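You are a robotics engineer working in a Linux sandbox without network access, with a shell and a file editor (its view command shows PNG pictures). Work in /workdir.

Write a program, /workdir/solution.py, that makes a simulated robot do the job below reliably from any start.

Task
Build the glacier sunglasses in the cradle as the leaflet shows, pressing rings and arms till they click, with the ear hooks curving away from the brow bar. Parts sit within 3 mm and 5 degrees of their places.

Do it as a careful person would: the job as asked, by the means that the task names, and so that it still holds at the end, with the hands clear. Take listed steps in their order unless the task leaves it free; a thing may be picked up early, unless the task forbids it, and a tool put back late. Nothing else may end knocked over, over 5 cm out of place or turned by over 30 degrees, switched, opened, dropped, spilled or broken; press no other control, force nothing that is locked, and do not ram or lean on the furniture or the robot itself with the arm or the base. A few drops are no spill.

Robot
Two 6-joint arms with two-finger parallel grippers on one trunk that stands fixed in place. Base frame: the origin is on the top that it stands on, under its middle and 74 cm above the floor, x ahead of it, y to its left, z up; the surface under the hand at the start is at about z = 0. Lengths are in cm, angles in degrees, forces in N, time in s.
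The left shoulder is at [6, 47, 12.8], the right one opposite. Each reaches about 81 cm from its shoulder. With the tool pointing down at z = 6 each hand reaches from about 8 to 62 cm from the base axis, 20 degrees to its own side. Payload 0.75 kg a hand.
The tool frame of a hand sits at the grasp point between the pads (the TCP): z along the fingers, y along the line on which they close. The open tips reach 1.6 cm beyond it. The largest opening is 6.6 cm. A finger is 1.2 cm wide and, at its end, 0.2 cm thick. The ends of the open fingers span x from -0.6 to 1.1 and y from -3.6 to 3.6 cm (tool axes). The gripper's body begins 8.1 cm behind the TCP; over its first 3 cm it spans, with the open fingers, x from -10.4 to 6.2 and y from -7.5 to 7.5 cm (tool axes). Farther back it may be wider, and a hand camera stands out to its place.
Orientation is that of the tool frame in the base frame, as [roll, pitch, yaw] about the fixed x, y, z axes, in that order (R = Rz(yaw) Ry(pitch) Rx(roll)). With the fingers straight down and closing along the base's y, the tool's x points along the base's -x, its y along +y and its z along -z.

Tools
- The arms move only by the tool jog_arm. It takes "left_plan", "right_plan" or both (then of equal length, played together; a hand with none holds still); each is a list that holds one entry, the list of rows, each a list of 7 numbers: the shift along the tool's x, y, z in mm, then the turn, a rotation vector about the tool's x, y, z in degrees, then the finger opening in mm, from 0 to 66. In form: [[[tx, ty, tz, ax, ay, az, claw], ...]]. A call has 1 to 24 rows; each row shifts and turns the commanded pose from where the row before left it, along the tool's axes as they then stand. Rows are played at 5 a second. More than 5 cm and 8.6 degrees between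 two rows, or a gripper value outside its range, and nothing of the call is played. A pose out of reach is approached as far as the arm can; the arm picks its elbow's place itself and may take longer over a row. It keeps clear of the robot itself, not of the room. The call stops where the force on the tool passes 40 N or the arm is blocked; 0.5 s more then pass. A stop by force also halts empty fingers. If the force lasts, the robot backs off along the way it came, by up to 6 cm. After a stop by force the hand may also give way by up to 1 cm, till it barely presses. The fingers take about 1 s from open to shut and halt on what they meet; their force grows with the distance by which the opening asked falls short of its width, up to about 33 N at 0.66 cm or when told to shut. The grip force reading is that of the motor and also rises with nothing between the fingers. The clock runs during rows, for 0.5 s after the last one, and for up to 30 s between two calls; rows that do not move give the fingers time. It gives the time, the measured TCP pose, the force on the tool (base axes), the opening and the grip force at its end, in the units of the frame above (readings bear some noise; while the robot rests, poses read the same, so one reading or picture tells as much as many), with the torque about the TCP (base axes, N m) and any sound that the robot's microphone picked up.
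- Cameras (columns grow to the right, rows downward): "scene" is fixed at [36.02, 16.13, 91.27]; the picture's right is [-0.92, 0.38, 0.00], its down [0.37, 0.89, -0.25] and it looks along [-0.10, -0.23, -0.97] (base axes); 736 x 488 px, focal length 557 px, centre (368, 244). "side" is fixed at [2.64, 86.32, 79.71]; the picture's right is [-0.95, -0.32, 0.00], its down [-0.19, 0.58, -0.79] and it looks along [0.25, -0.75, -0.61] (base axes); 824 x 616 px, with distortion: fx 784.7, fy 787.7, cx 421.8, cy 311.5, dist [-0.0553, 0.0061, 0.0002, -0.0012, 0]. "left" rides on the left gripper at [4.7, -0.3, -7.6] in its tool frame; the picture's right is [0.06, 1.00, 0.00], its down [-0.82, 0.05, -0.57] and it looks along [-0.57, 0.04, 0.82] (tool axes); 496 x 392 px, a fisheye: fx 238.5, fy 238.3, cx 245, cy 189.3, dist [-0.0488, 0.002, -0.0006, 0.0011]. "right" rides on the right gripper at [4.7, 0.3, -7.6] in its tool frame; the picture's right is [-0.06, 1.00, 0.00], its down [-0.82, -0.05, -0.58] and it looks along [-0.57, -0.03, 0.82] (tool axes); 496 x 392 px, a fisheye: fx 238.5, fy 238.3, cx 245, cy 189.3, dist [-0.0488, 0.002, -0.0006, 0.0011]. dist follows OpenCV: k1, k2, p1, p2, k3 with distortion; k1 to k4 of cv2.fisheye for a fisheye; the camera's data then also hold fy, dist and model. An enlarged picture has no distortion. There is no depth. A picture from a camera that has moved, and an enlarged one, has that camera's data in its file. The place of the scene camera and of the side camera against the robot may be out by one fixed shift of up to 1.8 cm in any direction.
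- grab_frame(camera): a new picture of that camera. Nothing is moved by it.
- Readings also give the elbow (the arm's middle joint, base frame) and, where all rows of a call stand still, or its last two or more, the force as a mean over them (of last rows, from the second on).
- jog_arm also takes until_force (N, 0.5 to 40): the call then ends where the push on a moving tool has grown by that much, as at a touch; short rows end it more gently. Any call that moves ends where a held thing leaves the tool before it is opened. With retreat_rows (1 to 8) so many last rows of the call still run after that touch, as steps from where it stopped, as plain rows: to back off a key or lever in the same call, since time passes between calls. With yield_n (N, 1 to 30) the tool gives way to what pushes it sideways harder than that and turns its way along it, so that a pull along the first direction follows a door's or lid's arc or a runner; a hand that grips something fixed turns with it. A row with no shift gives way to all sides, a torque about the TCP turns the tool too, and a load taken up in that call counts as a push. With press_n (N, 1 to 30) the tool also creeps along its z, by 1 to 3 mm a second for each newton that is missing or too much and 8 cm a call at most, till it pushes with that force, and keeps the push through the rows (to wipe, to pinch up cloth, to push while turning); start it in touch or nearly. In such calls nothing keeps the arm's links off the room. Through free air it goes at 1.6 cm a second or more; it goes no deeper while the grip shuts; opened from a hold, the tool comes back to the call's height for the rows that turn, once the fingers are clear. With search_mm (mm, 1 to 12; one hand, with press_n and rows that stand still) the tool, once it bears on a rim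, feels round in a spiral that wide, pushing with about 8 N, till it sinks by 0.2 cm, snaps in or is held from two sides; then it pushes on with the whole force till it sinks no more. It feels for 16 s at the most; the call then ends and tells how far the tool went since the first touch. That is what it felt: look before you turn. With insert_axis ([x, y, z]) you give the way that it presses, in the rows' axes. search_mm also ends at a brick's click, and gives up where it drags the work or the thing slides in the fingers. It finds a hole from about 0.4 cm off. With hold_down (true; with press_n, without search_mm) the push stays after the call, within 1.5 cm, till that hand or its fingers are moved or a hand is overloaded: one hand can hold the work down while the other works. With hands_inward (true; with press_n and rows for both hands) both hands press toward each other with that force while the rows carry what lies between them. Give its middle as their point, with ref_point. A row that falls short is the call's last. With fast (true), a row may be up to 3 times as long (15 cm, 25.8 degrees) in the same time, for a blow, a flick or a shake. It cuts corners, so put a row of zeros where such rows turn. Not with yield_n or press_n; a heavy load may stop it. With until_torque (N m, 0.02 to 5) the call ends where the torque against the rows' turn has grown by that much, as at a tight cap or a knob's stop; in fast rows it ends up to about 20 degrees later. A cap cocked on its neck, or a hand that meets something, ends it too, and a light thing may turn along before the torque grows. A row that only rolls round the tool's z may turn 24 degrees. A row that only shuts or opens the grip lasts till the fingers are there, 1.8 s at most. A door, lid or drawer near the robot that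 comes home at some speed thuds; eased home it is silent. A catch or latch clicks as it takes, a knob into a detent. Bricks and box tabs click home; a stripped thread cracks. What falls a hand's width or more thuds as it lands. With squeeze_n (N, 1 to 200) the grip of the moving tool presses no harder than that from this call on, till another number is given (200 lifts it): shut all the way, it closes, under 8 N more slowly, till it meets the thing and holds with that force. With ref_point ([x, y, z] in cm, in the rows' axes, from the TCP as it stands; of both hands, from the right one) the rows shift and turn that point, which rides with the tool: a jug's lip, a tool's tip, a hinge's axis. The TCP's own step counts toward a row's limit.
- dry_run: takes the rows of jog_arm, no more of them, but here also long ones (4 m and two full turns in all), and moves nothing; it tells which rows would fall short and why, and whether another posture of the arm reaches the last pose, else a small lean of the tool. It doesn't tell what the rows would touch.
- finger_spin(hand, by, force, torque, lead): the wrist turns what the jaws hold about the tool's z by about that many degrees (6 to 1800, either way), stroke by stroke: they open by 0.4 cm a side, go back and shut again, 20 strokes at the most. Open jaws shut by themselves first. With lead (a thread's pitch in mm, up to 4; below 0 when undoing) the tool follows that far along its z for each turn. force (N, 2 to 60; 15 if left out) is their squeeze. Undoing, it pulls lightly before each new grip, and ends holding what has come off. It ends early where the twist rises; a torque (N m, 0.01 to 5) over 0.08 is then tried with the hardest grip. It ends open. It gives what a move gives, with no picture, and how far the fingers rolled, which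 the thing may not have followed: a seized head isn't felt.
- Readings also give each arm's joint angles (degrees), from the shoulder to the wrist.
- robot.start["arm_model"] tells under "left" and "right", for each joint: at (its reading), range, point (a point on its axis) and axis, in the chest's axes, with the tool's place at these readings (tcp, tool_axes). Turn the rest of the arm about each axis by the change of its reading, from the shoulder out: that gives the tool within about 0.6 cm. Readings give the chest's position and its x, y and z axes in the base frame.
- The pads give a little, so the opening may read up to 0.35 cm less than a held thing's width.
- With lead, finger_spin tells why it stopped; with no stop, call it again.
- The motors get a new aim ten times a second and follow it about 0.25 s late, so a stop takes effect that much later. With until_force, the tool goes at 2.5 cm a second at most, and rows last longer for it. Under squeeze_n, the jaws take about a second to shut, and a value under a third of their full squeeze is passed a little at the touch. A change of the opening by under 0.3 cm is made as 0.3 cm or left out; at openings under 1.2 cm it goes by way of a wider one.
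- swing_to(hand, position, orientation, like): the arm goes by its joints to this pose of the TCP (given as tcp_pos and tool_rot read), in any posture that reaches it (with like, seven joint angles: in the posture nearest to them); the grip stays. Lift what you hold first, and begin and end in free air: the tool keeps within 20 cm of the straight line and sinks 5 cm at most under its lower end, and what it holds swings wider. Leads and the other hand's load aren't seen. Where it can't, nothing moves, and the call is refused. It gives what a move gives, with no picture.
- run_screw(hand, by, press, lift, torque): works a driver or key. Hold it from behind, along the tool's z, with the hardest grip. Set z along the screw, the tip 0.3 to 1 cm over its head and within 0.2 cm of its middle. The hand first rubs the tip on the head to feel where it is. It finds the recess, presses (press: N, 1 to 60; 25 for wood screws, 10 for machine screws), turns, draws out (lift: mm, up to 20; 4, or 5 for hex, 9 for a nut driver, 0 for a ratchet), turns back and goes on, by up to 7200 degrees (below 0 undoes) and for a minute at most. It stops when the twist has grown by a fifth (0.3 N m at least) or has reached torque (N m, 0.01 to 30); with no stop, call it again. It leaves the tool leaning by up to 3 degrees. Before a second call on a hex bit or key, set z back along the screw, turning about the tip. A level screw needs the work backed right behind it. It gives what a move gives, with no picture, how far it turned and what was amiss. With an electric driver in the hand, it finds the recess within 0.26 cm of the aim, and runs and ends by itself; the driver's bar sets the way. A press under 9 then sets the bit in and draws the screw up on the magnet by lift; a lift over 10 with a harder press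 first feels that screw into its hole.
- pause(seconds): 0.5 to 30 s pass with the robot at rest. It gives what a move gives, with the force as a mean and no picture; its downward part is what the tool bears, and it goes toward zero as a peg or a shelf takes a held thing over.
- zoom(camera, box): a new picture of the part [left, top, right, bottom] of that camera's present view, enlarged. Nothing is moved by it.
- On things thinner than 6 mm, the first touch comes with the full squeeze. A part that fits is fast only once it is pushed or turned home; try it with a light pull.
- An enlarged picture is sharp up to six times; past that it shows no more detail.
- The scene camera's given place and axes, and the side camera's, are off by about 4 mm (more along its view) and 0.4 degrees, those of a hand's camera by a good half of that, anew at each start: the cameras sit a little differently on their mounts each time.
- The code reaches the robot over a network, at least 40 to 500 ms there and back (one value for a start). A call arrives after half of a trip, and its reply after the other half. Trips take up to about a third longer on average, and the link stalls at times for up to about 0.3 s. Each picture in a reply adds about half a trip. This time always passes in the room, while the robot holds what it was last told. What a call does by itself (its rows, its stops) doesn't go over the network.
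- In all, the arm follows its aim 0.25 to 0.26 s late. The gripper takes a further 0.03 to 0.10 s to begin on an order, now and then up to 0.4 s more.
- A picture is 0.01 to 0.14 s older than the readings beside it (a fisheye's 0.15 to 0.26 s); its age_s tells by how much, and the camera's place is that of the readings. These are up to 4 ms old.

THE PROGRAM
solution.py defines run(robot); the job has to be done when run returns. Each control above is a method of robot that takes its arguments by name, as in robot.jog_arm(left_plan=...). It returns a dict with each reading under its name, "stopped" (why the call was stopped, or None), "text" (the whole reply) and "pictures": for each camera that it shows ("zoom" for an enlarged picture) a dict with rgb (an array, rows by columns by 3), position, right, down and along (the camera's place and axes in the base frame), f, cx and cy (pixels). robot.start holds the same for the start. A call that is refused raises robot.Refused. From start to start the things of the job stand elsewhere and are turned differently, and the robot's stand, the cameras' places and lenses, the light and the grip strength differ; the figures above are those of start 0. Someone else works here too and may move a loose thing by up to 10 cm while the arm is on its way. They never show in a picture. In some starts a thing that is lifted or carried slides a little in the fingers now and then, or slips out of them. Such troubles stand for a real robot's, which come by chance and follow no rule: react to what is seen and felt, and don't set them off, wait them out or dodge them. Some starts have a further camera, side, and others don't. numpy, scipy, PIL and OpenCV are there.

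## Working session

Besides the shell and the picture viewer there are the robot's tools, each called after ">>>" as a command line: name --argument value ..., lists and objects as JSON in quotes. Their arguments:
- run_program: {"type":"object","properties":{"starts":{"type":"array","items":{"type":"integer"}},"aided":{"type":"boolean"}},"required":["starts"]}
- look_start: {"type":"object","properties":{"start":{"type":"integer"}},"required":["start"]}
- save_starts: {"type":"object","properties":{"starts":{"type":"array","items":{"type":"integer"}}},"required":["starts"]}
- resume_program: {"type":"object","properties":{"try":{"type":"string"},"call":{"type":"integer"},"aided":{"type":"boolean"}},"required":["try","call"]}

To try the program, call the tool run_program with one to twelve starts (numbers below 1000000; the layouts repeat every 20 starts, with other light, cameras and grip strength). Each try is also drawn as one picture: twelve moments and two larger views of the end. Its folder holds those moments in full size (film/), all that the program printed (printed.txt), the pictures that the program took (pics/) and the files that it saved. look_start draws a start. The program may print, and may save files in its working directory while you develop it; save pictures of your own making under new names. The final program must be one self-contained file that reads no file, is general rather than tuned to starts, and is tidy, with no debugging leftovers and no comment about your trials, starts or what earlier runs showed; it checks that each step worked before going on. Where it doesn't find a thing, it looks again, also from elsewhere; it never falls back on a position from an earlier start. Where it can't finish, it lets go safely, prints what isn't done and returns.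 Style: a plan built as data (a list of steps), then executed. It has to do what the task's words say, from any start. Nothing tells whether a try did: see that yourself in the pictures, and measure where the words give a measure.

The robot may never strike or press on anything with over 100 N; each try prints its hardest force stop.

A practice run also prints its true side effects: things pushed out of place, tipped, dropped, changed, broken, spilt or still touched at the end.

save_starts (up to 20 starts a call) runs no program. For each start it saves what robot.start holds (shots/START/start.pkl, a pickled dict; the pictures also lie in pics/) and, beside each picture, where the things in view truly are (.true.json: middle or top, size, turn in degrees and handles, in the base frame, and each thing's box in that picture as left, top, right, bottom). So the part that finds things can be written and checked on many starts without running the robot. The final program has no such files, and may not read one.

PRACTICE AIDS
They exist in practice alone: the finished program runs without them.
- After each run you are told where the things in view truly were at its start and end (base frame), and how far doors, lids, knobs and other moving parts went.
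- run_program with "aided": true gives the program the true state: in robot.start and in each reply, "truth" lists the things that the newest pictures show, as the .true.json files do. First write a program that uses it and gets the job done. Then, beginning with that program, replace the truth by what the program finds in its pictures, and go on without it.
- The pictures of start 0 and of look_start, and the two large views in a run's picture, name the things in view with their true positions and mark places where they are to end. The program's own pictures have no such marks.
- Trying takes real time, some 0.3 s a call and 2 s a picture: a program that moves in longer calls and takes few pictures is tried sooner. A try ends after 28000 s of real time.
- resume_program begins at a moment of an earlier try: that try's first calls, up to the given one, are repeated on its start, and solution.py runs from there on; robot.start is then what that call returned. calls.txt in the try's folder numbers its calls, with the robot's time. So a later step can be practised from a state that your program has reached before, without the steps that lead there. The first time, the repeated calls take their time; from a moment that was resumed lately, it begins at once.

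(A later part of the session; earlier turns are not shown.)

```bash
cd /workdir && cat src/k_*.py
```

```text
# ---------------------------------------------------------------------------
# The plan, in the leaflet's order, and its execution
# ---------------------------------------------------------------------------

TRIES = 10                  # setbacks in one step after which the job is given up
NEAR, SQUARE = 0.24, 4.7    # cm and degrees within which a part counts as being in its place


@dataclass(frozen=True)
class Step:
    """A part of some kind goes to a place on what an earlier step built."""
    name: str
    kind: str
    onto: str
    place: tuple
    mouth: float             # cm above its place at which it begins to enter
    enter: object            # how the hand that holds it brings it in
    drop: float = 0.0        # cm above its place at which it is let go, as the fingers can't follow
    mend: float = 0.0        # cm from its place within which it is righted where it lies
    level: bool = False      # it lies level once it is in its place
    clicks: bool = False     # it is done only once it has clicked
    fasten: object = None    # what makes it click once it lies there


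def pair(kind, onto, place, *how, **more):
    x, y, z = place
    return [Step(f'{side} {kind}', kind, onto.format(side=side), (x, s * y, z), *how, **more)
            for side, s in (('left', 1), ('right', -1))]


PLAN = [
    Step('frame', 'frame', 'cradle', (0, 0, MAT_TOP + 0.04), 0.6, lay, level=True),
    *pair('lens', 'frame', (0, RIM_Y, LIP_TOP), 0.7, lay, drop=0.82, mend=0.9, level=True),
    *pair('ring', 'frame', (0, RIM_Y, 0.4), 0.2, lay, drop=0.25, clicks=True, fasten=tamp),
    *pair('arm', 'frame', (SOCKET_X, SOCKET_Y, SOCKET_TOP - TENON), TENON, plug, clicks=True),
    *pair('shield', '{side} arm', (0, 0, TENON + 0.05), ARM_LENGTH - TENON, slide, level=True),
    *pair('hook', '{side} arm', (0, 0, ARM_LENGTH - HOOK_DEPTH), HOOK_DEPTH, lay, mend=NEAR),
]


class Job:
    def __init__(self, robot):
        self.scene = Scene(robot, [step.kind for step in PLAN])
        self.parts = {'cradle': self.scene.cradle}   # the part that each step uses
        self.failed = []                             # grasps that have not worked
        self.setbacks = Counter()                    # how often each step has gone wrong
        self.surveyed = False

    def survey(self):
        """Find the board; parts that have a stand are first looked for on it."""
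        scene = self.scene
        scene.parts = [scene.cradle]
        for kind, stands in STANDS.items():
            for part, (at, _) in zip([part for part in scene.stock if part.name == kind], stands):
                part.put(pose(at))
                part.loosen(0.05, 1, afresh=True)
                scene.parts.append(part)
        find_board(scene)
        for hand in scene.hands:
            post(scene, hand)
            calibrate(scene, hand)
            scene.look([hand])
        self.surveyed = True

    def seats(self, step):
        return [Seat(self.parts[step.onto], pose(step.place, turn(Z, yaw)), step.mouth, step.drop)
                for yaw in SAME[step.kind]]

    def nearest_seat(self, step):
        return min(self.seats(step), key=lambda seat: gap(self.parts[step.name].T, seat.at())[1])

    def in_place(self, step):
        part = self.parts.get(step.name)
        if part not in self.scene.parts or self.scene.holder(part):
            return False
        aside, above, angle = misplacement(part, self.nearest_seat(step))
        proud = 0.15 if step.fasten and not part.fast else 0.0
        return part.fast or np.hypot(aside, above - proud) < NEAR and angle < SQUARE

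    def done(self, step):
        return self.in_place(step) and (self.parts[step.name].fast or not step.clicks)

    def bed(self, step):
        """Take a part that has been seen in its place to lie level there from now on."""
        part = self.parts.get(step.name)
        if step.level and self.in_place(step) and part.freedom is not LEVEL and not part.missed:
            seat = self.nearest_seat(step)
            part.put(seat.at() @ levelled(inv(seat.at()) @ part.T), seat.host, pose(), LEVEL)
            part.loosen(0.03, 0.3, afresh=True)

    def doubt_all(self):
        """Allow again for any part having been lifted or tipped."""
        for part in self.scene.stock:
            if part.freedom is LEVEL:
                part.freedom = 1.0

    def find_again(self, step):
        """Look closely for a step's part, first where it was last known to be or would have fallen."""
        scene, part, seat = self.scene, self.parts[step.name], self.nearest_seat(step)
        over_seat = misplacement(part, seat)[0] < 1.5
        shots = search(scene, part, [seat.at(), part.T] if over_seat else [fallen(part)])
        if seat.host is scene.cradle and misplacement(part, seat)[0] < 4:
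            refit(shots, scene.fixtures + scene.parts, scene.cradle, [pose(), levelled(part.T @ inv(seat.local))])
        if misplacement(part, self.nearest_seat(step))[0] < 1.5:
            part.put(part.T, seat.host)
        self.bed(step)

    def next_step(self):
        """Find what has gone missing or seems out of place, and give the first step that is not done."""
        scene = self.scene
        if not any(hand.held for hand in scene.hands):
            for part in scene.stock:
                if part not in self.parts.values() and (part not in scene.parts or part.missed > 1):
                    search(scene, part, [part.T] if part in scene.parts else [])
        for step in PLAN:
            part = self.parts.get(step.name)
            if part and not scene.holder(part) and not part.fast and (part.missed > 1 or not self.in_place(step)):
                self.empty_hands()
                self.find_again(step)
            if not self.done(step):
                return step
        return None

    def choose(self, step):
        """The spare part of the step's kind that is in the way, or else the easiest to bring."""
        spare = [part for part in self.scene.stock if part.name == step.kind and part not in self.parts.values()]
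        spare = [part for part in spare if wedged(part, self.parts[step.onto])] or spare
        goals = dict.fromkeys(self.seats(step), 0.0)
        return min(spare, key=lambda part: len(spare) > 1 and Planner(self.scene, part).first_leg(goals).cost)

    def carry(self, part, goals, enter):
        """Take a part to one of the goals, with halts on the way if need be, and bring it in."""
        scene = self.scene
        for _ in range(6):
            holder = scene.holder(part)
            leg = Planner(scene, part, self.failed).first_leg(goals, holder)
            if leg.hand is None:
                self.empty_hands()
                raise Trouble(f'no grasp brings the {part.name} to its place')
            post(scene, leg.hand.partner)
            if holder is None:
                self.failed.append(leg.grasp)
                grip(scene, leg.hand, part, leg.grasp)
                draw(leg.hand, LIFT[part.name])
                behold(scene, [leg.hand], part)
                extricate(scene, leg.hand)
                self.failed.pop()
            if isinstance(leg.end, Meeting):
                pass_on(scene, leg.hand, leg.end)
                continue
            hands = line_up(scene, leg.hand, leg.end)
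            (enter if leg.end in goals else lay)(scene, leg.hand, leg.end)
            gauge(scene, hands, part)
            if leg.end in goals:
                return
        raise Trouble(f'the {part.name} does not get to its place')

    def park(self, part):
        """Set a held part down, so that it can be taken with a better grasp."""
        self.carry(part, dict.fromkeys(Planner(self.scene, part).halts(), 0.0), lay)

    def do(self, step):
        if step.name not in self.parts:
            self.parts[step.name] = self.choose(step)
        scene, part, seat = self.scene, self.parts[step.name], self.nearest_seat(step)
        aside, above, angle = misplacement(part, seat)
        if wedged(part, seat.host):
            pull_out(scene, part, seat.host)
            return self.park(part)
        if scene.holder(part) and self.setbacks[step.name] % 4 == 0:
            return self.park(part)
        if np.hypot(aside, above) < step.mend and angle < 45 and not scene.holder(part):
            true_up(scene, part, seat)
        elif not (self.in_place(step) and step.fasten and self.setbacks[step.name] % 2):
            self.carry(part, dict.fromkeys(self.seats(step), 0.0), step.enter)
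        if self.in_place(step) and step.fasten and not part.fast:
            step.fasten(scene, part)
        if not self.done(step):
            raise Trouble(f'the {part.name} is not in its place')
        for each in PLAN:
            self.bed(each)

    def empty_hands(self):
        for hand in self.scene.hands:
            if hand.held:
                set_aside(self.scene, hand)

    def recover(self):
        """After a setback: note what has been lost, and get the hands clear."""
        scene = self.scene
        scene.rest()
        self.doubt_all()
        for hand in scene.hands:
            if hand.bereft:
                part, hand.held = hand.held, None
                if part.parent is hand.tool:
                    part.put(fallen(part))
                    scene.forget(part)
        for hand in sorted(scene.hands, key=lambda hand: -hand.push):
            extricate(scene, hand)
            if hand.held is None:
                spread(scene, hand)
            elif hand.held.missed:
                set_aside(scene, hand)

    def inspect(self):
        """Look the whole work over from two sides, and leave the hands clear of it."""
        self.doubt_all()
        views_of(self.scene, apply(self.parts['frame'].T, (0, 0, 6)), 7)
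        for hand in self.scene.hands:
            post(self.scene, hand)

    def finish(self):
        """Let go of whatever is held, and take the hands away."""
        self.recover()
        self.empty_hands()
        for hand in self.scene.hands:
            post(self.scene, hand)


def run(robot):
    job = Job(robot)
    name, troubled, inspected = 'survey', False, False
    while job.setbacks[name] < TRIES:
        try:
            if troubled:
                job.recover()
            if not job.surveyed:
                job.survey()
            troubled, step = False, job.next_step()
            if step:
                name, inspected = step.name, False
                job.do(step)
            elif inspected:
                break
            else:
                name, inspected = 'inspection', True
                job.inspect()
        except (Trouble, robot.Refused) as trouble:
            print(f'{name}: {trouble}')
            job.setbacks[name] += 1
            troubled = True
    try:
        job.finish()
    except (Trouble, robot.Refused) as trouble:
        print(f'The hands could not be taken away: {trouble}')
    left = [step.name for step in PLAN if not job.done(step)]
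    print(f'Not done: {", ".join(left)}.' if left else 'The sunglasses are built.')
```

```bash
cd /workdir && cat src/j_*.py
```

```text
# ---------------------------------------------------------------------------
# Handling a part: taking it, bringing it over a seat, and the ways of making it fast
# ---------------------------------------------------------------------------

HARDEST = 34                # N with which a part is pressed at the most
STRONGEST_PULL = 26         # N with which two parts are pulled apart at the most
ALOFT = 3.0                 # cm by which they are lifted, and drawn away from the stands, for that
PADS = pose((0, 0, 1.2))    # where the pads bear, in the tool's frame


def behold(scene, hands, part, focus=None, radius=None):
    """Look at a part, which may have shifted a little; it has to be there."""
    part.loosen(0.05, 1)
    seen = scene.look(hands, part.middle if focus is None else focus, radius or span(part))
    slid = [inv(part.parent.T) @ shifted(part.T, -d * Z) for d in (1, 2, 3, 4)] if scene.holder(part) else ()
    if not seen.sees(part) and not (seen.hits and refit(seen.shots, scene.bodies(), part, (), slid).sees(part)):
        part.missed = 2
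        raise Trouble(f'the {part.name} is not where it was')
    return seen


def gauge(scene, hands, part):
    """Look at a part that has been let go with an open mind, and finely where its turn matters."""
    shots = behold(scene, hands, part).shots
    refit(shots, scene.bodies(), part)
    if YAW_WEIGHT[part.name]:
        part.loosen(0.05, 4, afresh=True)
        fit(shots, scene.bodies(), [part], spacing=4)


def disturb(scene, part):
    """Allow for a touch having moved a part, what it rests on, and the board."""
    part.loosen(0.1, 2, afresh=True)
    for host in part.lineage()[1:]:
        if host in scene.stock:
            host.loosen(0.05, 0.5)
    scene.jolt()


def come_round(scene, hand, part, grasp, seat=None):
    """Bring the open fingers round a part as it lies, or round where it would be in a seat."""
    def target(distance):
        return backed((part.T if seat is None else seat.at()) @ grasp.pose, distance)

    set_opening(hand, grasp.wide)
    travel(scene, hand, target(BACK_OFF))
    behold(scene, [hand], part)
    back = -target(0)[:3, 2]
    if lack(hand, target(BACK_OFF), back=back)[0] > grasp.spare / 4:
        settle(hand, target(BACK_OFF - 1), grasp.spare / 5, 1.0, back=back)
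    set_opening(hand, grasp.opening)
    settle(hand, target(1.5), 0.15, 0.4, back=back)
    behold(scene, [hand], part)
    settle(hand, shifted(target(0), 0.25 * Z), 0.07, 0.15, back=back)
    if lack(hand, shifted(target(0), 0.25 * Z), back=back)[0] > 0.2:
        raise Trouble(f'the fingers do not come round the {part.name}')
    advance(hand, -Z, hand.tool.T[2, 3] - target(0)[2, 3] + (0.4 if grasp.feel else -0.1))
    ease(hand)


def grip(scene, hand, part, grasp):
    come_round(scene, hand, part, grasp)
    set_opening(hand, 0, squeeze_n=grasp.squeeze)
    scene.rest()
    deeper = (inv(part.T @ grasp.pose) @ hand.tool.T)[2, 3]
    if not -0.25 < hand.width - grasp.width < 0.2 or deeper > grasp.leeway:
        set_opening(hand, grasp.opening)
        raise Trouble(f'the fingers did not close on the {part.name} as they should')
    pads, pivot = hand.tool.T @ PADS, grasp.pose @ PADS
    askew = untwist(inv(pads) @ part.T @ pivot) * grasp.freedom
    part.put(pads @ twist(askew) @ inv(pivot), hand.tool, pivot, grasp.freedom)
    part.loosen(0.1, 2.5, afresh=True)
    hand.held, hand.held_width = part, hand.width
    for other in scene.parts:
        if wedged(other, part) and not scene.holder(other):
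            other.put(other.T, part)
    scene.jolt()


def withdraw(scene, hand, part):
    """Open the fingers that are on a part, and draw them away."""
    set_opening(hand, hand.width + (0.5 if hand.width > 3 else 1.4))
    disturb(scene, part)
    draw(hand, 1, -hand.tool.T[:3, 2])
    spread(scene, hand)
    draw(hand, BACK_OFF - 2, -hand.tool.T[:3, 2], 1.0)


def let_go(scene, hand):
    part, hand.held = hand.held, None
    withdraw(scene, hand, part)


def pass_on(scene, hand, meeting):
    part = hand.held
    travel(scene, hand, meeting.pose @ inv(part.local))
    behold(scene, [hand], part)
    grip(scene, hand.partner, part, meeting.grasp)
    let_go(scene, hand)
    behold(scene, [hand.partner], part)


def set_aside(scene, hand):
    """Put what the hand holds on a free spot of the bare table, however it is held."""
    part = hand.held
    post(scene, hand.partner)
    draw(hand, 5 if part.missed else 0)
    for spot, yaw in itertools.product(LAY_DOWN, (0, 30, -30, 60, -60, 90, -90)):
        T = pose((*spot, 0), turn(Z, yaw) @ hand.tool.T[:3, :3])
        T = shifted(T, -apply(T @ part.local, part.shape.corners)[:, 2].min() * Z)
        above = shifted(T, (8 if part.missed else 3) * Z)
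        q = hand.joints(above)
        if np.isfinite(hand.chain.strain(q)) and scene.vacant(part, T @ part.local) and find_way(scene, hand, q):
            travel(scene, hand, above)
            break
    advance(hand, -Z, hand.tool.T[2, 3], 0.6)
    ease(hand)
    part.put(part.T)
    let_go(scene, hand)


def watchers(scene, hand, focus):
    """The hand and, if it can get a view of the focus from another side, its partner."""
    T = vantage(scene, hand.partner, focus, unit(focus - hand.camera.T[:3, 3]))
    if T is None or find_way(scene, hand.partner, hand.partner.joints(T)) is None:
        return [hand]
    travel(scene, hand.partner, T)
    set_opening(hand.partner, WIDEST)
    return scene.hands


def misplacement(part, seat):
    """How far a part's foot is beside a seat's axis and above the seat, and the angle by which it is off."""
    d = part.T[:3, 3] - seat.at()[:3, 3]
    angles = np.degrees(untwist(inv(seat.at()) @ part.T)[3:]) * (1, 1, YAW_WEIGHT[part.name])
    return np.linalg.norm(np.cross(d, seat.up)), d @ seat.up, np.linalg.norm(angles)


def line_up(scene, hand, seat):
    """Bring the held part just over the mouth of a seat. Gives the hands that watch it."""
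    part = hand.held

    def hover(height, within, level):
        settle(hand, seat.at(seat.mouth + height) @ inv(part.local), within, level, part.local[:3, 3], seat.up)
        return behold(scene, hands, part, seat.at(seat.mouth + height / 2)[:3, 3], min(span(part), 3) + height)

    travel(scene, hand, seat.at(seat.mouth + 2.5) @ inv(part.local))
    behold(scene, [hand], part)
    hands = watchers(scene, hand, seat.at(seat.mouth + 0.3)[:3, 3]) if seat.mouth else [hand]
    shots = hover(1.5, 0.2, 0.4).shots
    refit(shots, scene.bodies(), part, [PADS @ inv(part.pivot)])
    if seat.host is scene.cradle:
        refit(shots, scene.bodies(), scene.cradle, [pose()])
    for allowed in (0.05, 0.05, 0.06, 0.07, 0.08) if seat.mouth else (0.5, 0.5, 1.0):
        seen = hover(0.35, 0.8 * allowed, 0.15)
        if seat.host is not scene.board and not seen.sees(seat.host, 0.4, 10):
            raise Trouble(f'the {seat.host.name} is not where it was')
        aside, _, angle = misplacement(part, seat)
        if aside < allowed and angle < 0.5 + 15 * allowed:
            return hands
    raise Trouble(f'the {part.name} does not come into line')


def press(hand, way, clicks):
    """Press harder and harder till there have been more clicks, or the force is spent. Tells whether there have."""
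    start = hand.tool.T[:3, 3]
    for _ in range(20):
        if hand.clicks > clicks or hand.push > HARDEST or (hand.tool.T[:3, 3] - start) @ way > 1.2:
            break
        nudge(hand, shifted(hand.tool.T, 0.25 * way), 0.08)
    ease(hand)
    return hand.clicks > clicks


def lay(scene, hand, seat):
    """Set the held part down in a seat, or let it fall the last bit where the fingers can't follow."""
    part, clicks = hand.held, hand.clicks
    advance(hand, -seat.up, misplacement(part, seat)[1] - seat.drop)
    ease(hand)
    aside, above, _ = misplacement(part, seat)
    if above > max(seat.drop + 0.5, seat.mouth - 0.6) or seat.drop > seat.mouth and aside > 0.1:
        raise Trouble(f'the {part.name} does not go straight down')
    part.put(seat.at() @ twist(untwist(inv(seat.at()) @ part.T) * (0.5, 0.5, 0, 0, 0, 1)), seat.host)
    part.fast = hand.clicks > clicks
    let_go(scene, hand)


def plug(scene, hand, seat):
    """Press the held part into its socket till it clicks."""
    part, clicks = hand.held, hand.clicks
    advance(hand, -seat.up, misplacement(part, seat)[1] + 0.4)
    if misplacement(part, seat)[1] > seat.mouth - 0.2 or not press(hand, -seat.up, clicks):
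        raise Trouble(f'the {part.name} did not click')
    part.put(seat.at(), seat.host, pose(), (0.3, 0.3, 0.3, 0.2, 0.2, 0.05))
    part.fast = True
    let_go(scene, hand)


def slide(scene, hand, seat):
    """Thread the held part on and lead it all the way down."""
    part, moving = hand.held, True
    post(scene, hand.partner)
    while moving and misplacement(part, seat)[1] > 1.0:
        above = misplacement(part, seat)[1]
        track = seat.at() @ inv(part.local) if above < seat.mouth - 1 else None
        moving = advance(hand, -seat.up, min(2.0, above - 0.8), 0.6, TOUCH + 1, track)
        behold(scene, [hand], part)
    lay(scene, hand, seat)


def tamp(scene, part):
    """Press a ring that lies in its rim with two fingertips, till it clicks."""
    def tips(yaw, lean):
        return part.T @ pose((0, 0, 0.5), tool_axes(yaw, lean)) @ pose((-0.07, 0, -FINGERTIP))

    def awkwardness(hand, yaw, lean):
        q = hand.joints(backed(tips(yaw, lean), 1.5))
        if np.isinf(hand.chain.strain(q)) or scene.clearance(hand.outline_at(q, 4.5)) < 0.4:
            return np.inf
        distance, angle = gap(hand.tool.T, tips(yaw, lean))
        return hand.chain.strain(q) + lean / 5 + distance / 20 + angle / 100

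    hand, *how = min(itertools.product(scene.hands, ALL_ROUND, (0, 10)), key=lambda way: awkwardness(*way))
    if gap(hand.tool.T, tips(*how))[0] > 6:
        post(scene, hand.partner)
    set_opening(hand, 4.5)
    travel(scene, hand, backed(tips(*how), 2.5))
    settle(hand, backed(tips(*how), 1.5), 0.2, 0.4)
    behold(scene, [hand], part)
    clicks = hand.clicks
    settle(hand, shifted(tips(*how), 0.3 * Z), 0.07, 0.2)
    part.fast = press(hand, -Z, clicks)
    disturb(scene, part)
    draw(hand, 2, Z, 1.0)
    behold(scene, [hand], part)
    if not part.fast:
        raise Trouble(f'the {part.name} did not click')


def strokes(aside):
    """Grasps of which one fingertip comes down on a lens where, lying aside of its seat, it overhangs the rim."""
    heading = np.degrees(np.arctan2(aside[1], aside[0]))
    return [grasp for skew in (0, 15, -15, 30, -30)
            for grasp in pinches(aside + turn(Z, heading + skew) @ (-1, 0, RIM_TOP + 0.1), 5.9, 0.0,
                                 np.add(ACROSS_X, heading + skew), (0,), abs(skew) / 10, spare=0.1, feel=True)]


def true_up(scene, part, seat):
    """Right a part that sits awry in its seat: draw a lens in with a fingertip, close the fingers round another."""
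    aside = (inv(seat.at()) @ part.T)[:3, 3] * (1, 1, 0)
    grasps = strokes(aside) if part.name == 'lens' else GRASPS[part.name]
    takes = Planner(scene, part).takes(seat.at(), itertools.product(scene.hands, grasps))
    if not takes:
        raise Trouble(f'no hand gets at the {part.name}')
    hand, grasp = min(takes, key=takes.get)
    post(scene, hand.partner)
    come_round(scene, hand, part, grasp, seat)
    set_opening(hand, hand.opening - 2 * np.linalg.norm(aside) - 0.5 if part.name == 'lens' else 0, squeeze_n=10.0)
    part.put(seat.at(), seat.host)
    withdraw(scene, hand, part)
    gauge(scene, watchers(scene, hand, part.middle), part)


def wedged(part, other, within=0.05):
    """Whether a part is a lens whose edge is caught in a socket of the other, the frame."""
    return ((part.name, other.name) == ('lens', 'frame') and abs(apply(inv(other.T), part.middle)[1]) > RIM_Y + 2
            and separation(part.shape, part.T, other.shape, other.T, 1.0) < within)


def pull_out(scene, lens, frame):
    """Lift the frame by its far socket with one hand, and pull a wedged lens free with the other."""
    def suit(tug, hold):
        A, B = lens.T @ tug.pose, jaws(frame.T @ hold.pose, hold.width)
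        return (abs(A[:3, 1] @ frame.T[:3, 1]) < 0.3 and apart(jaws(A, tug.opening), [(frame.shape, frame.T)]) > 0.3
                and min(apart(jaws(A, tug.opening), B), apart(jaws(backed(A), tug.wide), B)) > 0.7)

    caught = inv(frame.T) @ lens.T
    side = np.sign(caught[1, 3])
    tugs = Planner(scene, lens).takes(shifted(lens.T, ALOFT * (Z - X)), itertools.product(scene.hands, LENS_TUGS))
    holds = Planner(scene, frame).takes(frame.T, itertools.product(scene.hands, SOCKET_HOLDS[-side]))
    pairs = sorted(itertools.product(tugs, holds), key=lambda pair: tugs[pair[0]] + holds[pair[1]])
    for (hand, tug), (helper, hold) in pairs:
        if hand is not helper and suit(tug, hold):
            break
    else:
        raise Trouble('the hands can not take the wedged lens and the frame together')
    post(scene, hand)
    grip(scene, helper, frame, hold)
    draw(helper, ALOFT)
    draw(helper, ALOFT, -X)
    behold(scene, [helper], frame)
    grip(scene, hand, lens, tug)
    track, stand, away = hand.tool.T, helper.tool.T, side * frame.T[:3, 1]
    try:
        for _ in range(30):
            if -hand.force @ away < STRONGEST_PULL:
                advance(hand, away, 0.2, 0.2, np.inf, track)
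                nudge(helper, stand, 0.1)
            behold(scene, scene.hands, frame)
            if not wedged(lens, frame, 0.4):
                return
        raise Trouble('the lens does not come out of the socket')
    except Trouble:
        lens.put(frame.T @ caught, frame)
        let_go(scene, hand)
        raise
```

```bash
cd /workdir && cat src/h_*.py src/g_*.py
```

```text
# ---------------------------------------------------------------------------
# Grasps, and routes by which a part gets to its place
# ---------------------------------------------------------------------------

BACK_OFF = 3.5    # cm from which a grasp is approached, and to which the hand withdraws
DETOUR = 4.0      # cost of setting a part down on its way, or of passing it to the other hand
LAY_DOWN = [(-12, 6), (-12, -6), (-14, 16), (-14, -16)]    # bare table in front of the board
MEET = np.array([-13.0, 0.0, 15.0])    # where the hands meet; higher up if they face each other


@dataclass(eq=False)
class Grasp:
    """The tool's pose in a part's frame, the part's width between the pads, and their squeeze (N)."""
    pose: np.ndarray
    width: float
    cost: float = 0.0
    squeeze: float = 15.0
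    spare: float = 1.2    # cm by which the fingers open wider than the part
    feel: bool = False    # the fingertips go down till they touch
    flat: bool = False    # the pads lie on flat faces, and so set the part square to them
    short: float = 0.0    # cm above a seat at which the part may be let go if the fingers get no farther
    leeway: float = 0.6   # cm by which the hand may sink in closing

    @property
    def freedom(self):
        return np.array([1, 0.1, 1, 0.08, 1, 0.08] if self.flat else [1, 0.5, 1, 1, 1, 1])

    @property
    def opening(self):
        return min(WIDEST, self.width + self.spare)

    @property
    def wide(self):
        return min(WIDEST, self.width + 2.4 * BERTH)


def pinches(at, width, bite, yaws, leans, cost=0.0, **how):
    """Grasps whose pads meet the point at, bite (cm) from their ends, closing across each yaw."""
    return [Grasp(pose(at, tool_axes(yaw, lean)) @ pose((-0.07, 0, bite - FINGERTIP)), width,
                  cost + (lean / 45) ** 2 + (lean < 0), **how) for yaw in yaws for lean in leans]


def nips(at, width, rest, yaws, leans=(0, 12, 24, 36, -12, -24), spare=1.2):
    """Grasps of a lying part by the very ends of the fingers, which reach down to the point at."""
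    return [Grasp(pose(R=rest.T) @ pose(rest @ at + 0.53 * abs(np.sin(np.radians(lean))) * Z, tool_axes(yaw, lean))
                  @ pose((-0.07, 0, -FINGERTIP)), width, 2.0 + (lean / 25) ** 2, 8.0, spare, True, leeway=1.0)
            for yaw in yaws for lean in leans]


def from_below(grasps):
    """The same grasps for a part that lies overturned; their points are given as it then lies."""
    return [replace(grasp, pose=pose(R=OVERTURNED) @ grasp.pose) for grasp in grasps]


def rim_pinches(z):
    """Grasps across either rim of the frame, at the height z."""
    return [grasp for s in BOTH for skew in (0, 15, -15, 35, 50)
            for grasp in pinches((0, s * RIM_Y, z), 5.5, 0.33, (s * skew + 90, s * skew - 90), (0, 12, 24, -12),
                                 abs(skew) / 15, squeeze=25.0)]


ACROSS_X, ACROSS_Y, ALL_ROUND = (90, -90), (0, 180), range(0, 360, 20)
LEANS = (0, 15, 28, 40, 52, -20, -40)
SIDES = {1: FLAT, -1: FLAT.T}
ARM_NIPS = [(0.4, 0.6), *[(z, 0.89) for z in (1.8, 3.2, 4.6, 6.0, 7.2, 8.2)], (10.4, 0.4)]
HOOK_NIPS = [(-1.1, 3.88, 0.53, 30), (-1.63, 4.1, 0.49, 15), (-0.29, 3.08, 0.59, 60), (0, 0.7, 0.86, 90)]
GRASPS = {
    'frame': rim_pinches(0.35) + from_below(rim_pinches(-0.2)),
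    'lens': (pinches((0, 0, 0.1), 4.5, 0.25, ALL_ROUND, (0, 12, 24), leeway=0.33)
             + nips((0, 0, 0), 4.5, UPRIGHT, ALL_ROUND, (0,))),
    'ring': (pinches((0, 0, 0.42), 5.28, 0.27, ALL_ROUND, (0, 12, 24), leeway=0.33)
             + nips((0, 0, 0.33), 4.56, OVERTURNED, ALL_ROUND, (0,))),
    'arm': (pinches((0, 0, 4.2), 0.39, 0.8, ACROSS_Y, LEANS, squeeze=33.0, spare=1.4, flat=True)
            + pinches((0, 0, 4.2), 0.89, 0.8, ACROSS_X, LEANS, 1.5, squeeze=33.0, flat=True)
            + [g for s in BOTH for z, width in ARM_NIPS
               for g in nips((0, -0.19 * s, z), width, SIDES[s], ACROSS_X, spare=0.7)]),
    'shield': (pinches((0, 0, 2.3), 0.9, 0.6, ACROSS_Y, LEANS, flat=True)
               + pinches((0, 0, 2.55), 0.9, 0.35, ACROSS_Y, LEANS, 1.2, spare=0.55, flat=True)
               + [g for s in BOTH for g in nips((0, 0.11 * s, 0.7), 1.39, SIDES[s], ACROSS_X)]),
    'hook': (pinches((0, 0, 1.4), 0.65, 0.6, ACROSS_Y, LEANS, flat=True)
             + pinches((0, 0, 1.3), 0.86, 0.5, ACROSS_X, (40, 52, -40), 0.8)
             + [g for s in BOTH for x, z, width, yaw in HOOK_NIPS
                for g in nips((x, -0.3 * s, z), width, SIDES[s], (yaw * s, 180 + yaw * s), spare=0.7)]),
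}
# Hard grips for pulling apart the frame and a lens that is wedged in it.
LENS_TUGS = pinches((0, 0, 0.1), 4.5, 0.6, range(0, 360, 10), (0, 12, 24, 36), squeeze=33.0)
SOCKET_HOLDS = {s: pinches((SOCKET_X, s * SOCKET_Y, 1), 1.0, 0.3, ACROSS_Y, (0, 10, -10), squeeze=33.0) for s in BOTH}
# For each part: the turns about its upright axis that leave it as it was, how much an error
# in that turn weighs against a tilt, and how far (cm) it is lifted straight up when taken.
SAME = {'frame': (0,), 'lens': ALL_ROUND, 'ring': ALL_ROUND, 'arm': (0, 180), 'shield': (0, 180), 'hook': (0,)}
YAW_WEIGHT = {'frame': 1, 'lens': 0, 'ring': 0, 'arm': 1, 'shield': 1, 'hook': 2}
LIFT = {'frame': 1.5, 'lens': 1.0, 'ring': 1.0, 'arm': 3.3, 'shield': 2.0, 'hook': 1.8}


@dataclass(eq=False)
class Seat:
    """A place for a part in a host's frame, which it enters from mouth (cm) above."""
    host: Body
    local: np.ndarray
    mouth: float = 0.0
    drop: float = 0.0     # cm above it at which the part is let go

    def at(self, height=0.0):
        return self.host.T @ shifted(self.local, height * Z)

    @property
    def up(self):
        return self.host.T[:3, 2]


@dataclass(eq=False)
class Meeting:
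    """A pose in the air at which the other hand takes a part over, and its grasp."""
    pose: np.ndarray
    grasp: Grasp


@dataclass
class Leg:
    """One carry: the hand takes the part with the grasp and brings it to a Seat or a Meeting."""
    cost: float = np.inf
    hand: Hand = None
    grasp: Grasp = None
    end: object = None


def backed(T, distance=BACK_OFF):
    return T @ pose((0, 0, -distance))


def jaws(T, width):
    pieces = {'finger+': width / 2, 'finger-': -width / 2, 'palm': 0}
    return [(SHAPES[name], T @ pose((0, y, 0))) for name, y in pieces.items()]


def apart(one, other):
    """Least room between two hands, each given by its jaws."""
    return min(separation(a, A, b, B, 2.0) - SLACK.get(a, 0) - SLACK.get(b, 0) for a, A in one for b, B in other)


class Planner:
    """Finds the hands, grasps and halts by which one part can be taken to a seat."""

    def __init__(self, scene, part, failed=()):
        self.scene, self.part, self.known = scene, part, {}
        self.holds = [(hand, grasp) for hand in scene.hands for grasp in GRASPS[part.name]]
        self.failed = failed

    def cost(self, hand, grasp, P, rise):
        """Cost of the grasp with the part at P, where it has to move up or down by rise (cm)."""
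        T = P @ grasp.pose
        key = hand.side, rise, grasp.width, (T.round(2) + 0.0).tobytes()
            self.known[key] = self.judge(hand, grasp, T, rise) if T[2, 2] < -0.45 else np.inf

    def judge(self, hand, grasp, T, rise):
        postures = [hand.joints(shifted(T, 0.25 * grasp.feel * Z))]
        for other in (backed(T), shifted(T, rise * Z)):
            if np.isinf(hand.chain.strain(postures[-1])):
                return np.inf
            postures.append(hand.joints(other, postures[0]))
        cost = max(map(hand.chain.strain, postures))
        closest = 0.08 if grasp.feel else -0.03
        for q, least, width in zip(postures, (closest, 0.3, 0.0), (grasp.opening, grasp.wide, grasp.opening)):
            if np.isinf(cost):
                break
            room = self.scene.clearance(hand.outline_at(q, width), [self.part], 0.8)
            cost += np.inf if room < least else 0.8 - room
        return cost

    def takes(self, P, holds=None):
        """What it costs to take the part from P, for each of the holds that can."""
        lift = LIFT[self.part.name]
        costs = {(hand, grasp): grasp.cost + 1.5 * self.failed.count(grasp) + self.cost(hand, grasp, P, lift)
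                 for hand, grasp in (self.holds if holds is None else holds)}
        return {hold: cost for hold, cost in costs.items() if np.isfinite(cost)}

    def best(self, P, takes, ahead):
        """The cheapest leg from P to one of the seats in ahead, which tells what each costs from there on."""
        best = Leg()
        for (hand, grasp), first in sorted(takes.items(), key=lambda take: take[1]):
            for seat, rest in ahead.items():
                cost = first + rest + gap(P, seat.at())[1] / 180
                if cost < best.cost:
                    cost += self.cost(hand, grasp, seat.at(seat.drop + grasp.short), seat.mouth + 3.3)
                    best = Leg(cost, hand, grasp, seat) if cost < best.cost else best
        return best

    def halts(self):
        """Free seats at which the part can be left for a while."""
        part, board = self.part, self.scene.board
        others = [other.T[:3, 3] for other in self.scene.parts if other is not part]
        seats = [Seat(board, pose(at, turn(Z, yaw)), mouth)
                 for (at, mouth), yaw in itertools.product(STANDS.get(part.name, ()), SAME[part.name])
                 if part.name != 'ring' and all(np.linalg.norm(other - at) > 3 for other in others)]
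        rests = {'arm': [*SIDES.values()], 'hook': [*SIDES.values()], 'shield': [UPRIGHT, *SIDES.values()]}
        for rest, yaw, spot in itertools.product(rests.get(part.name, [UPRIGHT]), range(0, 360, 30), LAY_DOWN[:2]):
            R = turn(Z, yaw) @ rest
            T = pose(np.r_[spot - (R @ part.shape.middle)[:2], -(part.shape.corners @ R[2]).min()], R)
            if self.scene.vacant(part, T):
                seats.append(Seat(board, T))
        return seats

    def meeting(self, hand, giving, taking):
        """Cost and pose of passing the part on from the hand's grasp to its partner's."""
        A, B = giving.pose, taking.pose
        angle = angle_between(A[:3, 2], B[:3, 2])
        if angle < 70:
            return np.inf, None
        room = min(apart(jaws(A, giving.opening), jaws(B, taking.opening)),
                   apart(jaws(A, giving.width), jaws(backed(B), taking.wide)))
        if room < 0.2 or apart(jaws(A, giving.width), jaws(B, taking.width)) < 0.1:
            return np.inf, None
        across = unit(B[:3, 2] - A[:3, 2]) * (1 if hand.side == 'left' else -1)
        down = unit(A[:3, 2] + B[:3, 2] + 1e-3 * A[:3, 0])
        best, at = (np.inf, None), MEET + np.interp(angle, (140, 160), (0, 12)) * Z
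        for lean in (0, 20, 40, 60):
            P = pose(at, turn(Y, -lean) @ nearest_rotation(np.array([np.cross(down, across), across, -down])))
            cost = 1.5 * max(0.0, 0.7 - room)
            for each, T in ((hand, P @ A), (hand.partner, P @ B), (hand.partner, P @ backed(B))):
                q = each.joints(T)
                cost += each.chain.strain(q)
                if cost < best[0] and self.scene.clearance(each.outline_at(q, WIDEST), [self.part]) < BERTH:
                    cost = np.inf
            best = (cost, P) if cost < best[0] else best
        return best

    def pass_on(self, takes, ahead, limit):
        """The cheapest leg that ends with the part in the other hand, if it costs less than limit."""
        best = Leg(limit)
        for partner, taking in self.holds:
            rest = self.best(self.part.T, {(partner, taking): taking.cost + DETOUR}, ahead).cost
            for (hand, giving), first in sorted(takes.items(), key=lambda take: take[1]):
                if hand is not partner and first + rest < best.cost:
                    cost, P = self.meeting(hand, giving, taking)
                    if first + rest + cost < best.cost:
                        best = Leg(first + rest + cost, hand, giving, Meeting(P, taking))
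        return best

    def first_leg(self, goals, holder=None):
        """The first leg of the cheapest route to one of the goals (seats, each with a cost)."""
        if holder is None:
            takes = self.takes(self.part.T)
        else:
            takes = {(holder, Grasp(inv(self.part.local), holder.held_width, short=0.35)): 0.0}
        best = self.best(self.part.T, takes, goals)
        if best.cost > DETOUR + 1.5 + min(takes.values(), default=np.inf):
            ahead = dict(goals)
            useful = [hold for hold in self.holds if self.best(self.part.T, {hold: 0.0}, goals).hand]
            for seat in self.halts():
                ahead[seat] = DETOUR + self.best(seat.at(), self.takes(seat.at(), useful), goals).cost
            best = self.best(self.part.T, takes, ahead)
            passing = self.pass_on(takes, ahead, best.cost)
            best = passing if passing.hand else best
            if best.hand is None and holder is None:
                best = self.best(self.part.T, takes, dict.fromkeys(ahead, 0.0))
        return best
# ---------------------------------------------------------------------------
# Moving: long ways through free air, and short ones with care
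# ---------------------------------------------------------------------------

# How far (degrees) each joint's aim can lie below and above its reading in free air.
FREE_LAG = np.radians([[-0.4, -1.9, -1.0, -0.7, -1.0, -0.7], [0.4, 0.9, 1.0, 0.7, 1.0, 0.7]])
SAG = 0.5        # cm by which the aim is kept above a way, as the arm hangs below it
BERTH = 1.3      # cm of room kept on long ways
RUN_UP = 1.8     # cm of slow way in which the joints take up their play
TOUCH = 7.5      # N of upward force that the reading passes only when the tool has met something
STIFFNESS = 13   # N by which it grows for each cm that the aim then gains on the tool
MOST_LEAD = 4.0  # cm by which the aim may ever gain on the tool


def check(hand, stopped):
    """Raise the trouble that a move's stop or the fingers' width tells of."""
    for each in (hand, hand.partner):
        if each.bereft:
            raise Trouble(f'the {each.held.name} slipped out of the {each.side} hand')
    if stopped:
        raise Trouble(f'the {hand.side} hand was stopped: {stopped}')


def sweep(hand, a, b):
    """Postures from a to b, evenly in the joints and close enough together for rows."""
    coarse = [hand.true_pose(q) for q in np.linspace(a, b, 7)]
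    distance, angle = np.max([gap(A, B) for A, B in zip(coarse, coarse[1:])], axis=0) * 6
    return list(np.linspace(a, b, 1 + max(1, int(np.ceil(max(distance / 2.2, angle / 7)))))[1:])


def straight(hand, a, b):
    """Postures from a to b that keep the tool on a straight line."""
    postures = [hand.joints(T, a) for T in line(hand.true_pose(a), hand.true_pose(b), 1.5)]
    return sweep(hand, a, b) if any(q is None for q in postures) else postures


def raised(hand, q, height, backward):
    """A posture with the tool at least at that height: straight up or back along the fingers, as it can be reached."""
    T = hand.true_pose(q)
    rise, up = height - T[2, 3], T[:3, 2] / min(T[2, 2], -0.5) if backward else Z
    inward = unit((apply(hand.base, hand.chain.points[1]) - T[:3, 3]) * (1, 1, 0))
    for pull in (0, 0.2, 0.4, 0.8, 1.4) if rise > 0.5 else ():
        above = hand.joints(shifted(T, rise * (up + pull * inward)), q)
        if np.isfinite(hand.chain.strain(above)):
            return above
    return q


def roundabout(hand, goal, free):
    """Legs found by growing a tree of random steps from each end till the two can be joined."""
    random, trees = np.random.default_rng(0), ([[hand.q]], [[goal]])
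    for k in range(600):
        tree, other = trees[k % 2], trees[1 - k % 2]
        way = tree[random.integers(len(tree))]
        T, size = hand.true_pose(way[-1]), random.uniform(0.3, 1)
        T = shifted(T, size * random.normal((0, 0, 4), 5)) @ pose(R=rot(size * random.normal(0, 0.25, 3)))
        q = hand.joints(T, way[-1])
        if np.isfinite(hand.chain.strain(q)) and free(sweep(hand, way[-1], q)):
            tree.append(way + [q])
            rest = min(other, key=lambda w: np.abs(w[-1] - q)[:3].sum() + 0.1 * random.random())
            if free(sweep(hand, q, rest[-1])):
                stops = (tree[-1] + rest[::-1])[::1 - 2 * (k % 2)]
                return [sweep(hand, a, b) for a, b in zip(stops, stops[1:])]
    return None


def find_way(scene, hand, goal):
    """Legs (lists of postures) that lead low to the goal without touching anything; None if none do."""
    ends = [(hand.true_pose(q)[:3, 3], scene.room(hand, q) - 0.1) for q in (hand.q, goal)]

    def free(postures, berth=BERTH):
        for q in postures:
            at = hand.true_pose(q)[:3, 3]
            if scene.room(hand, q) < min(berth, *[room + 0.15 * np.linalg.norm(at - end) for end, room in ends]):
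                return False
        return True

    low = min(end[2] for end, _ in ends)
    for rise, backward in itertools.product((0, 2, 4, 7, 10, 14, 18, 23, 29), (False, True)):
        stops = [hand.q, *[raised(hand, q, low + rise, backward) for q in (hand.q, goal)], goal]
        legs = [way(hand, a, b) for way, a, b in zip((straight, sweep, straight), stops, stops[1:]) if a is not b]
        if all(map(free, legs)):
            return legs
    return roundabout(hand, goal, lambda postures: free(postures, 0.7 * BERTH))


def travel(scene, hand, T):
    goal = hand.joints(T)
    legs = None if goal is None else find_way(scene, hand, goal)
    if legs is None:
        raise Trouble(f'there is no free way for the {hand.side} hand')
    for leg in legs:
        aims = [shifted(hand.chain.forward(q), SAG * Z) for q in leg]
        check(hand, hand.play(aims + aims[-1:]))
        aimed = hand.chain.inverse(hand.aim, hand.q)
        if aimed is not None:
            hand.aim = hand.chain.forward(hand.q + np.clip(aimed - hand.q, *FREE_LAG))


def nudge(hand, T, stride):
    """Move the aim by what the tool lacks to have the pose T."""
    check(hand, hand.play(line(hand.aim, hand.correction(T), stride)))


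def lack(hand, T, point=(0, 0, 0), back=Z):
    """What a point of the tool lacks to be where it is at the pose T: sideways, backward, and the angle."""
    miss = apply(T, point) - apply(hand.tool.T, point)
    return np.linalg.norm(np.cross(miss, back)), miss @ back, gap(hand.tool.T, T)[1]


def settle(hand, T, within=0.1, height=0.15, point=(0, 0, 0), back=Z, tries=7):
    """Come in on the pose T by the same slow way, each time aiming off by what was missed.

    Friction then holds every joint back alike, so a move that goes on from here keeps its line.
    """
    for attempt in range(tries):
        aside, ahead, angle = lack(hand, T, point, back)
        if hand.poised and aside < within and abs(ahead) < height and angle < 1.0:
            return True
        share = 1.0 if attempt < 2 else max(0.45, 1.5 / attempt) if aside < 0.15 else 0.9
        aim = hand.correction(T, point, share)
        top = shifted(aim, RUN_UP * hand.base[:3, :3].T @ back)
        way_out, way_in = line(hand.aim, top, 0.45), line(top, aim, 0.13)
        for aims in [way_out + way_in] if len(way_out + way_in) <= 24 else [way_out, way_in]:
            check(hand, hand.play(aims))
        if hand.push > TOUCH + 3:
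            raise Trouble(f'something holds the {hand.side} hand up')
        hand.poised = True
    aside, ahead, _ = lack(hand, T, point, back)
    return aside < within and abs(ahead) < height


def advance(hand, way, distance, step=0.25, firm=TOUCH, track=None):
    """Go so far along a way, by the readings, steering toward the line through the pose track if one is given.

    Tells whether the tool got there, and did not halt under the force firm.
    """
    start, aimed, gone = hand.tool.T[:3, 3], 0.0, 0.0
    while gone < distance - 0.04:
        T, more = hand.tool.T, np.clip(distance - gone, 0.4 * step, step)
        if track is not None:
            T = blend(T, shifted(track, (T - track)[:3, 3] @ way * way), 0.6)
        nudge(hand, shifted(T, more * way), 0.08 if way[2] < 0 else 0.25)
        aimed, before, gone = aimed + more, gone, (hand.tool.T[:3, 3] - start) @ way
        if aimed - gone > MOST_LEAD or hand.push > firm and gone - before < 0.6 * more:
            return False
    return True


def ease(hand):
    """Take back the force with which the tool presses down."""
    if hand.push > 5:
        nudge(hand, shifted(hand.tool.T, (hand.push - 4) / STIFFNESS * Z), 0.15)


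def draw(hand, distance, way=Z, step=0.7):
    """Draw the tool out along a straight line."""
    if not advance(hand, way, distance, step, np.inf, hand.tool.T):
        hand.play([shifted(hand.chain.forward(hand.q), SAG * Z)])
        raise Trouble(f'something holds the {hand.side} hand down')


def extricate(scene, hand):
    """Draw the hand on till it and what it holds are clear of everything."""
    for _ in range(8):
        if scene.room(hand, hand.q) > 0.25:
            return
        draw(hand, 1.5, Z if hand.held else -hand.tool.T[:3, 2])


def set_opening(hand, opening, **options):
    poised = hand.poised
    hand.play([hand.aim] * 2, opening, **options)
    hand.poised = poised


def spread(scene, hand):
    """Open the empty fingers as far as gives them the most room."""
    best = scene.room(hand, hand.q), hand.opening
    for opening in np.arange(WIDEST, hand.opening, -0.4)[::-1]:
        room = scene.room(hand, hand.q, opening)
        if room < best[0] - 0.1:
            break
        best = max(best[0], room), opening
    if best[1] > hand.opening:
        set_opening(hand, best[1])


def vantage(scene, hand, focus, across=None, size=1.0, unlike=()):
    """A free pose with a clear view of the focus, if need be across another line of sight."""
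    offers = []
    for yaw, lean, distance in itertools.product(range(0, 360, 20), (0, 20, 35, 50), (7, 10, 14, 19)):
        T = pose(focus, tool_axes(yaw, lean)) @ pose((0, 0, -distance - size))
        sight = unit(focus - apply(T, hand.camera.local[:3, 3]))
        slant = 0 if across is None else 4 * (sight @ across) ** 2
        offers.append((distance / 10 + slant + sum(3 * max(0, sight @ u) ** 8 for u in unlike), T))
    best, others = (np.inf, None), [body for body in scene.bodies() if body not in hand.bodies]
    for cost, T in sorted(offers, key=lambda offer: offer[0]):
        if cost > best[0]:
            break
        q = hand.joints(T)
        cost += hand.chain.strain(q)
        if cost < best[0] and scene.room(hand, q, WIDEST, within=2.5) > 2.0:
            eye = apply(T, hand.camera.local[:3, 3])
            if scene.in_sight(eye, focus, min(size, 1.5), others):
                best = cost, T
    return best[1]
```

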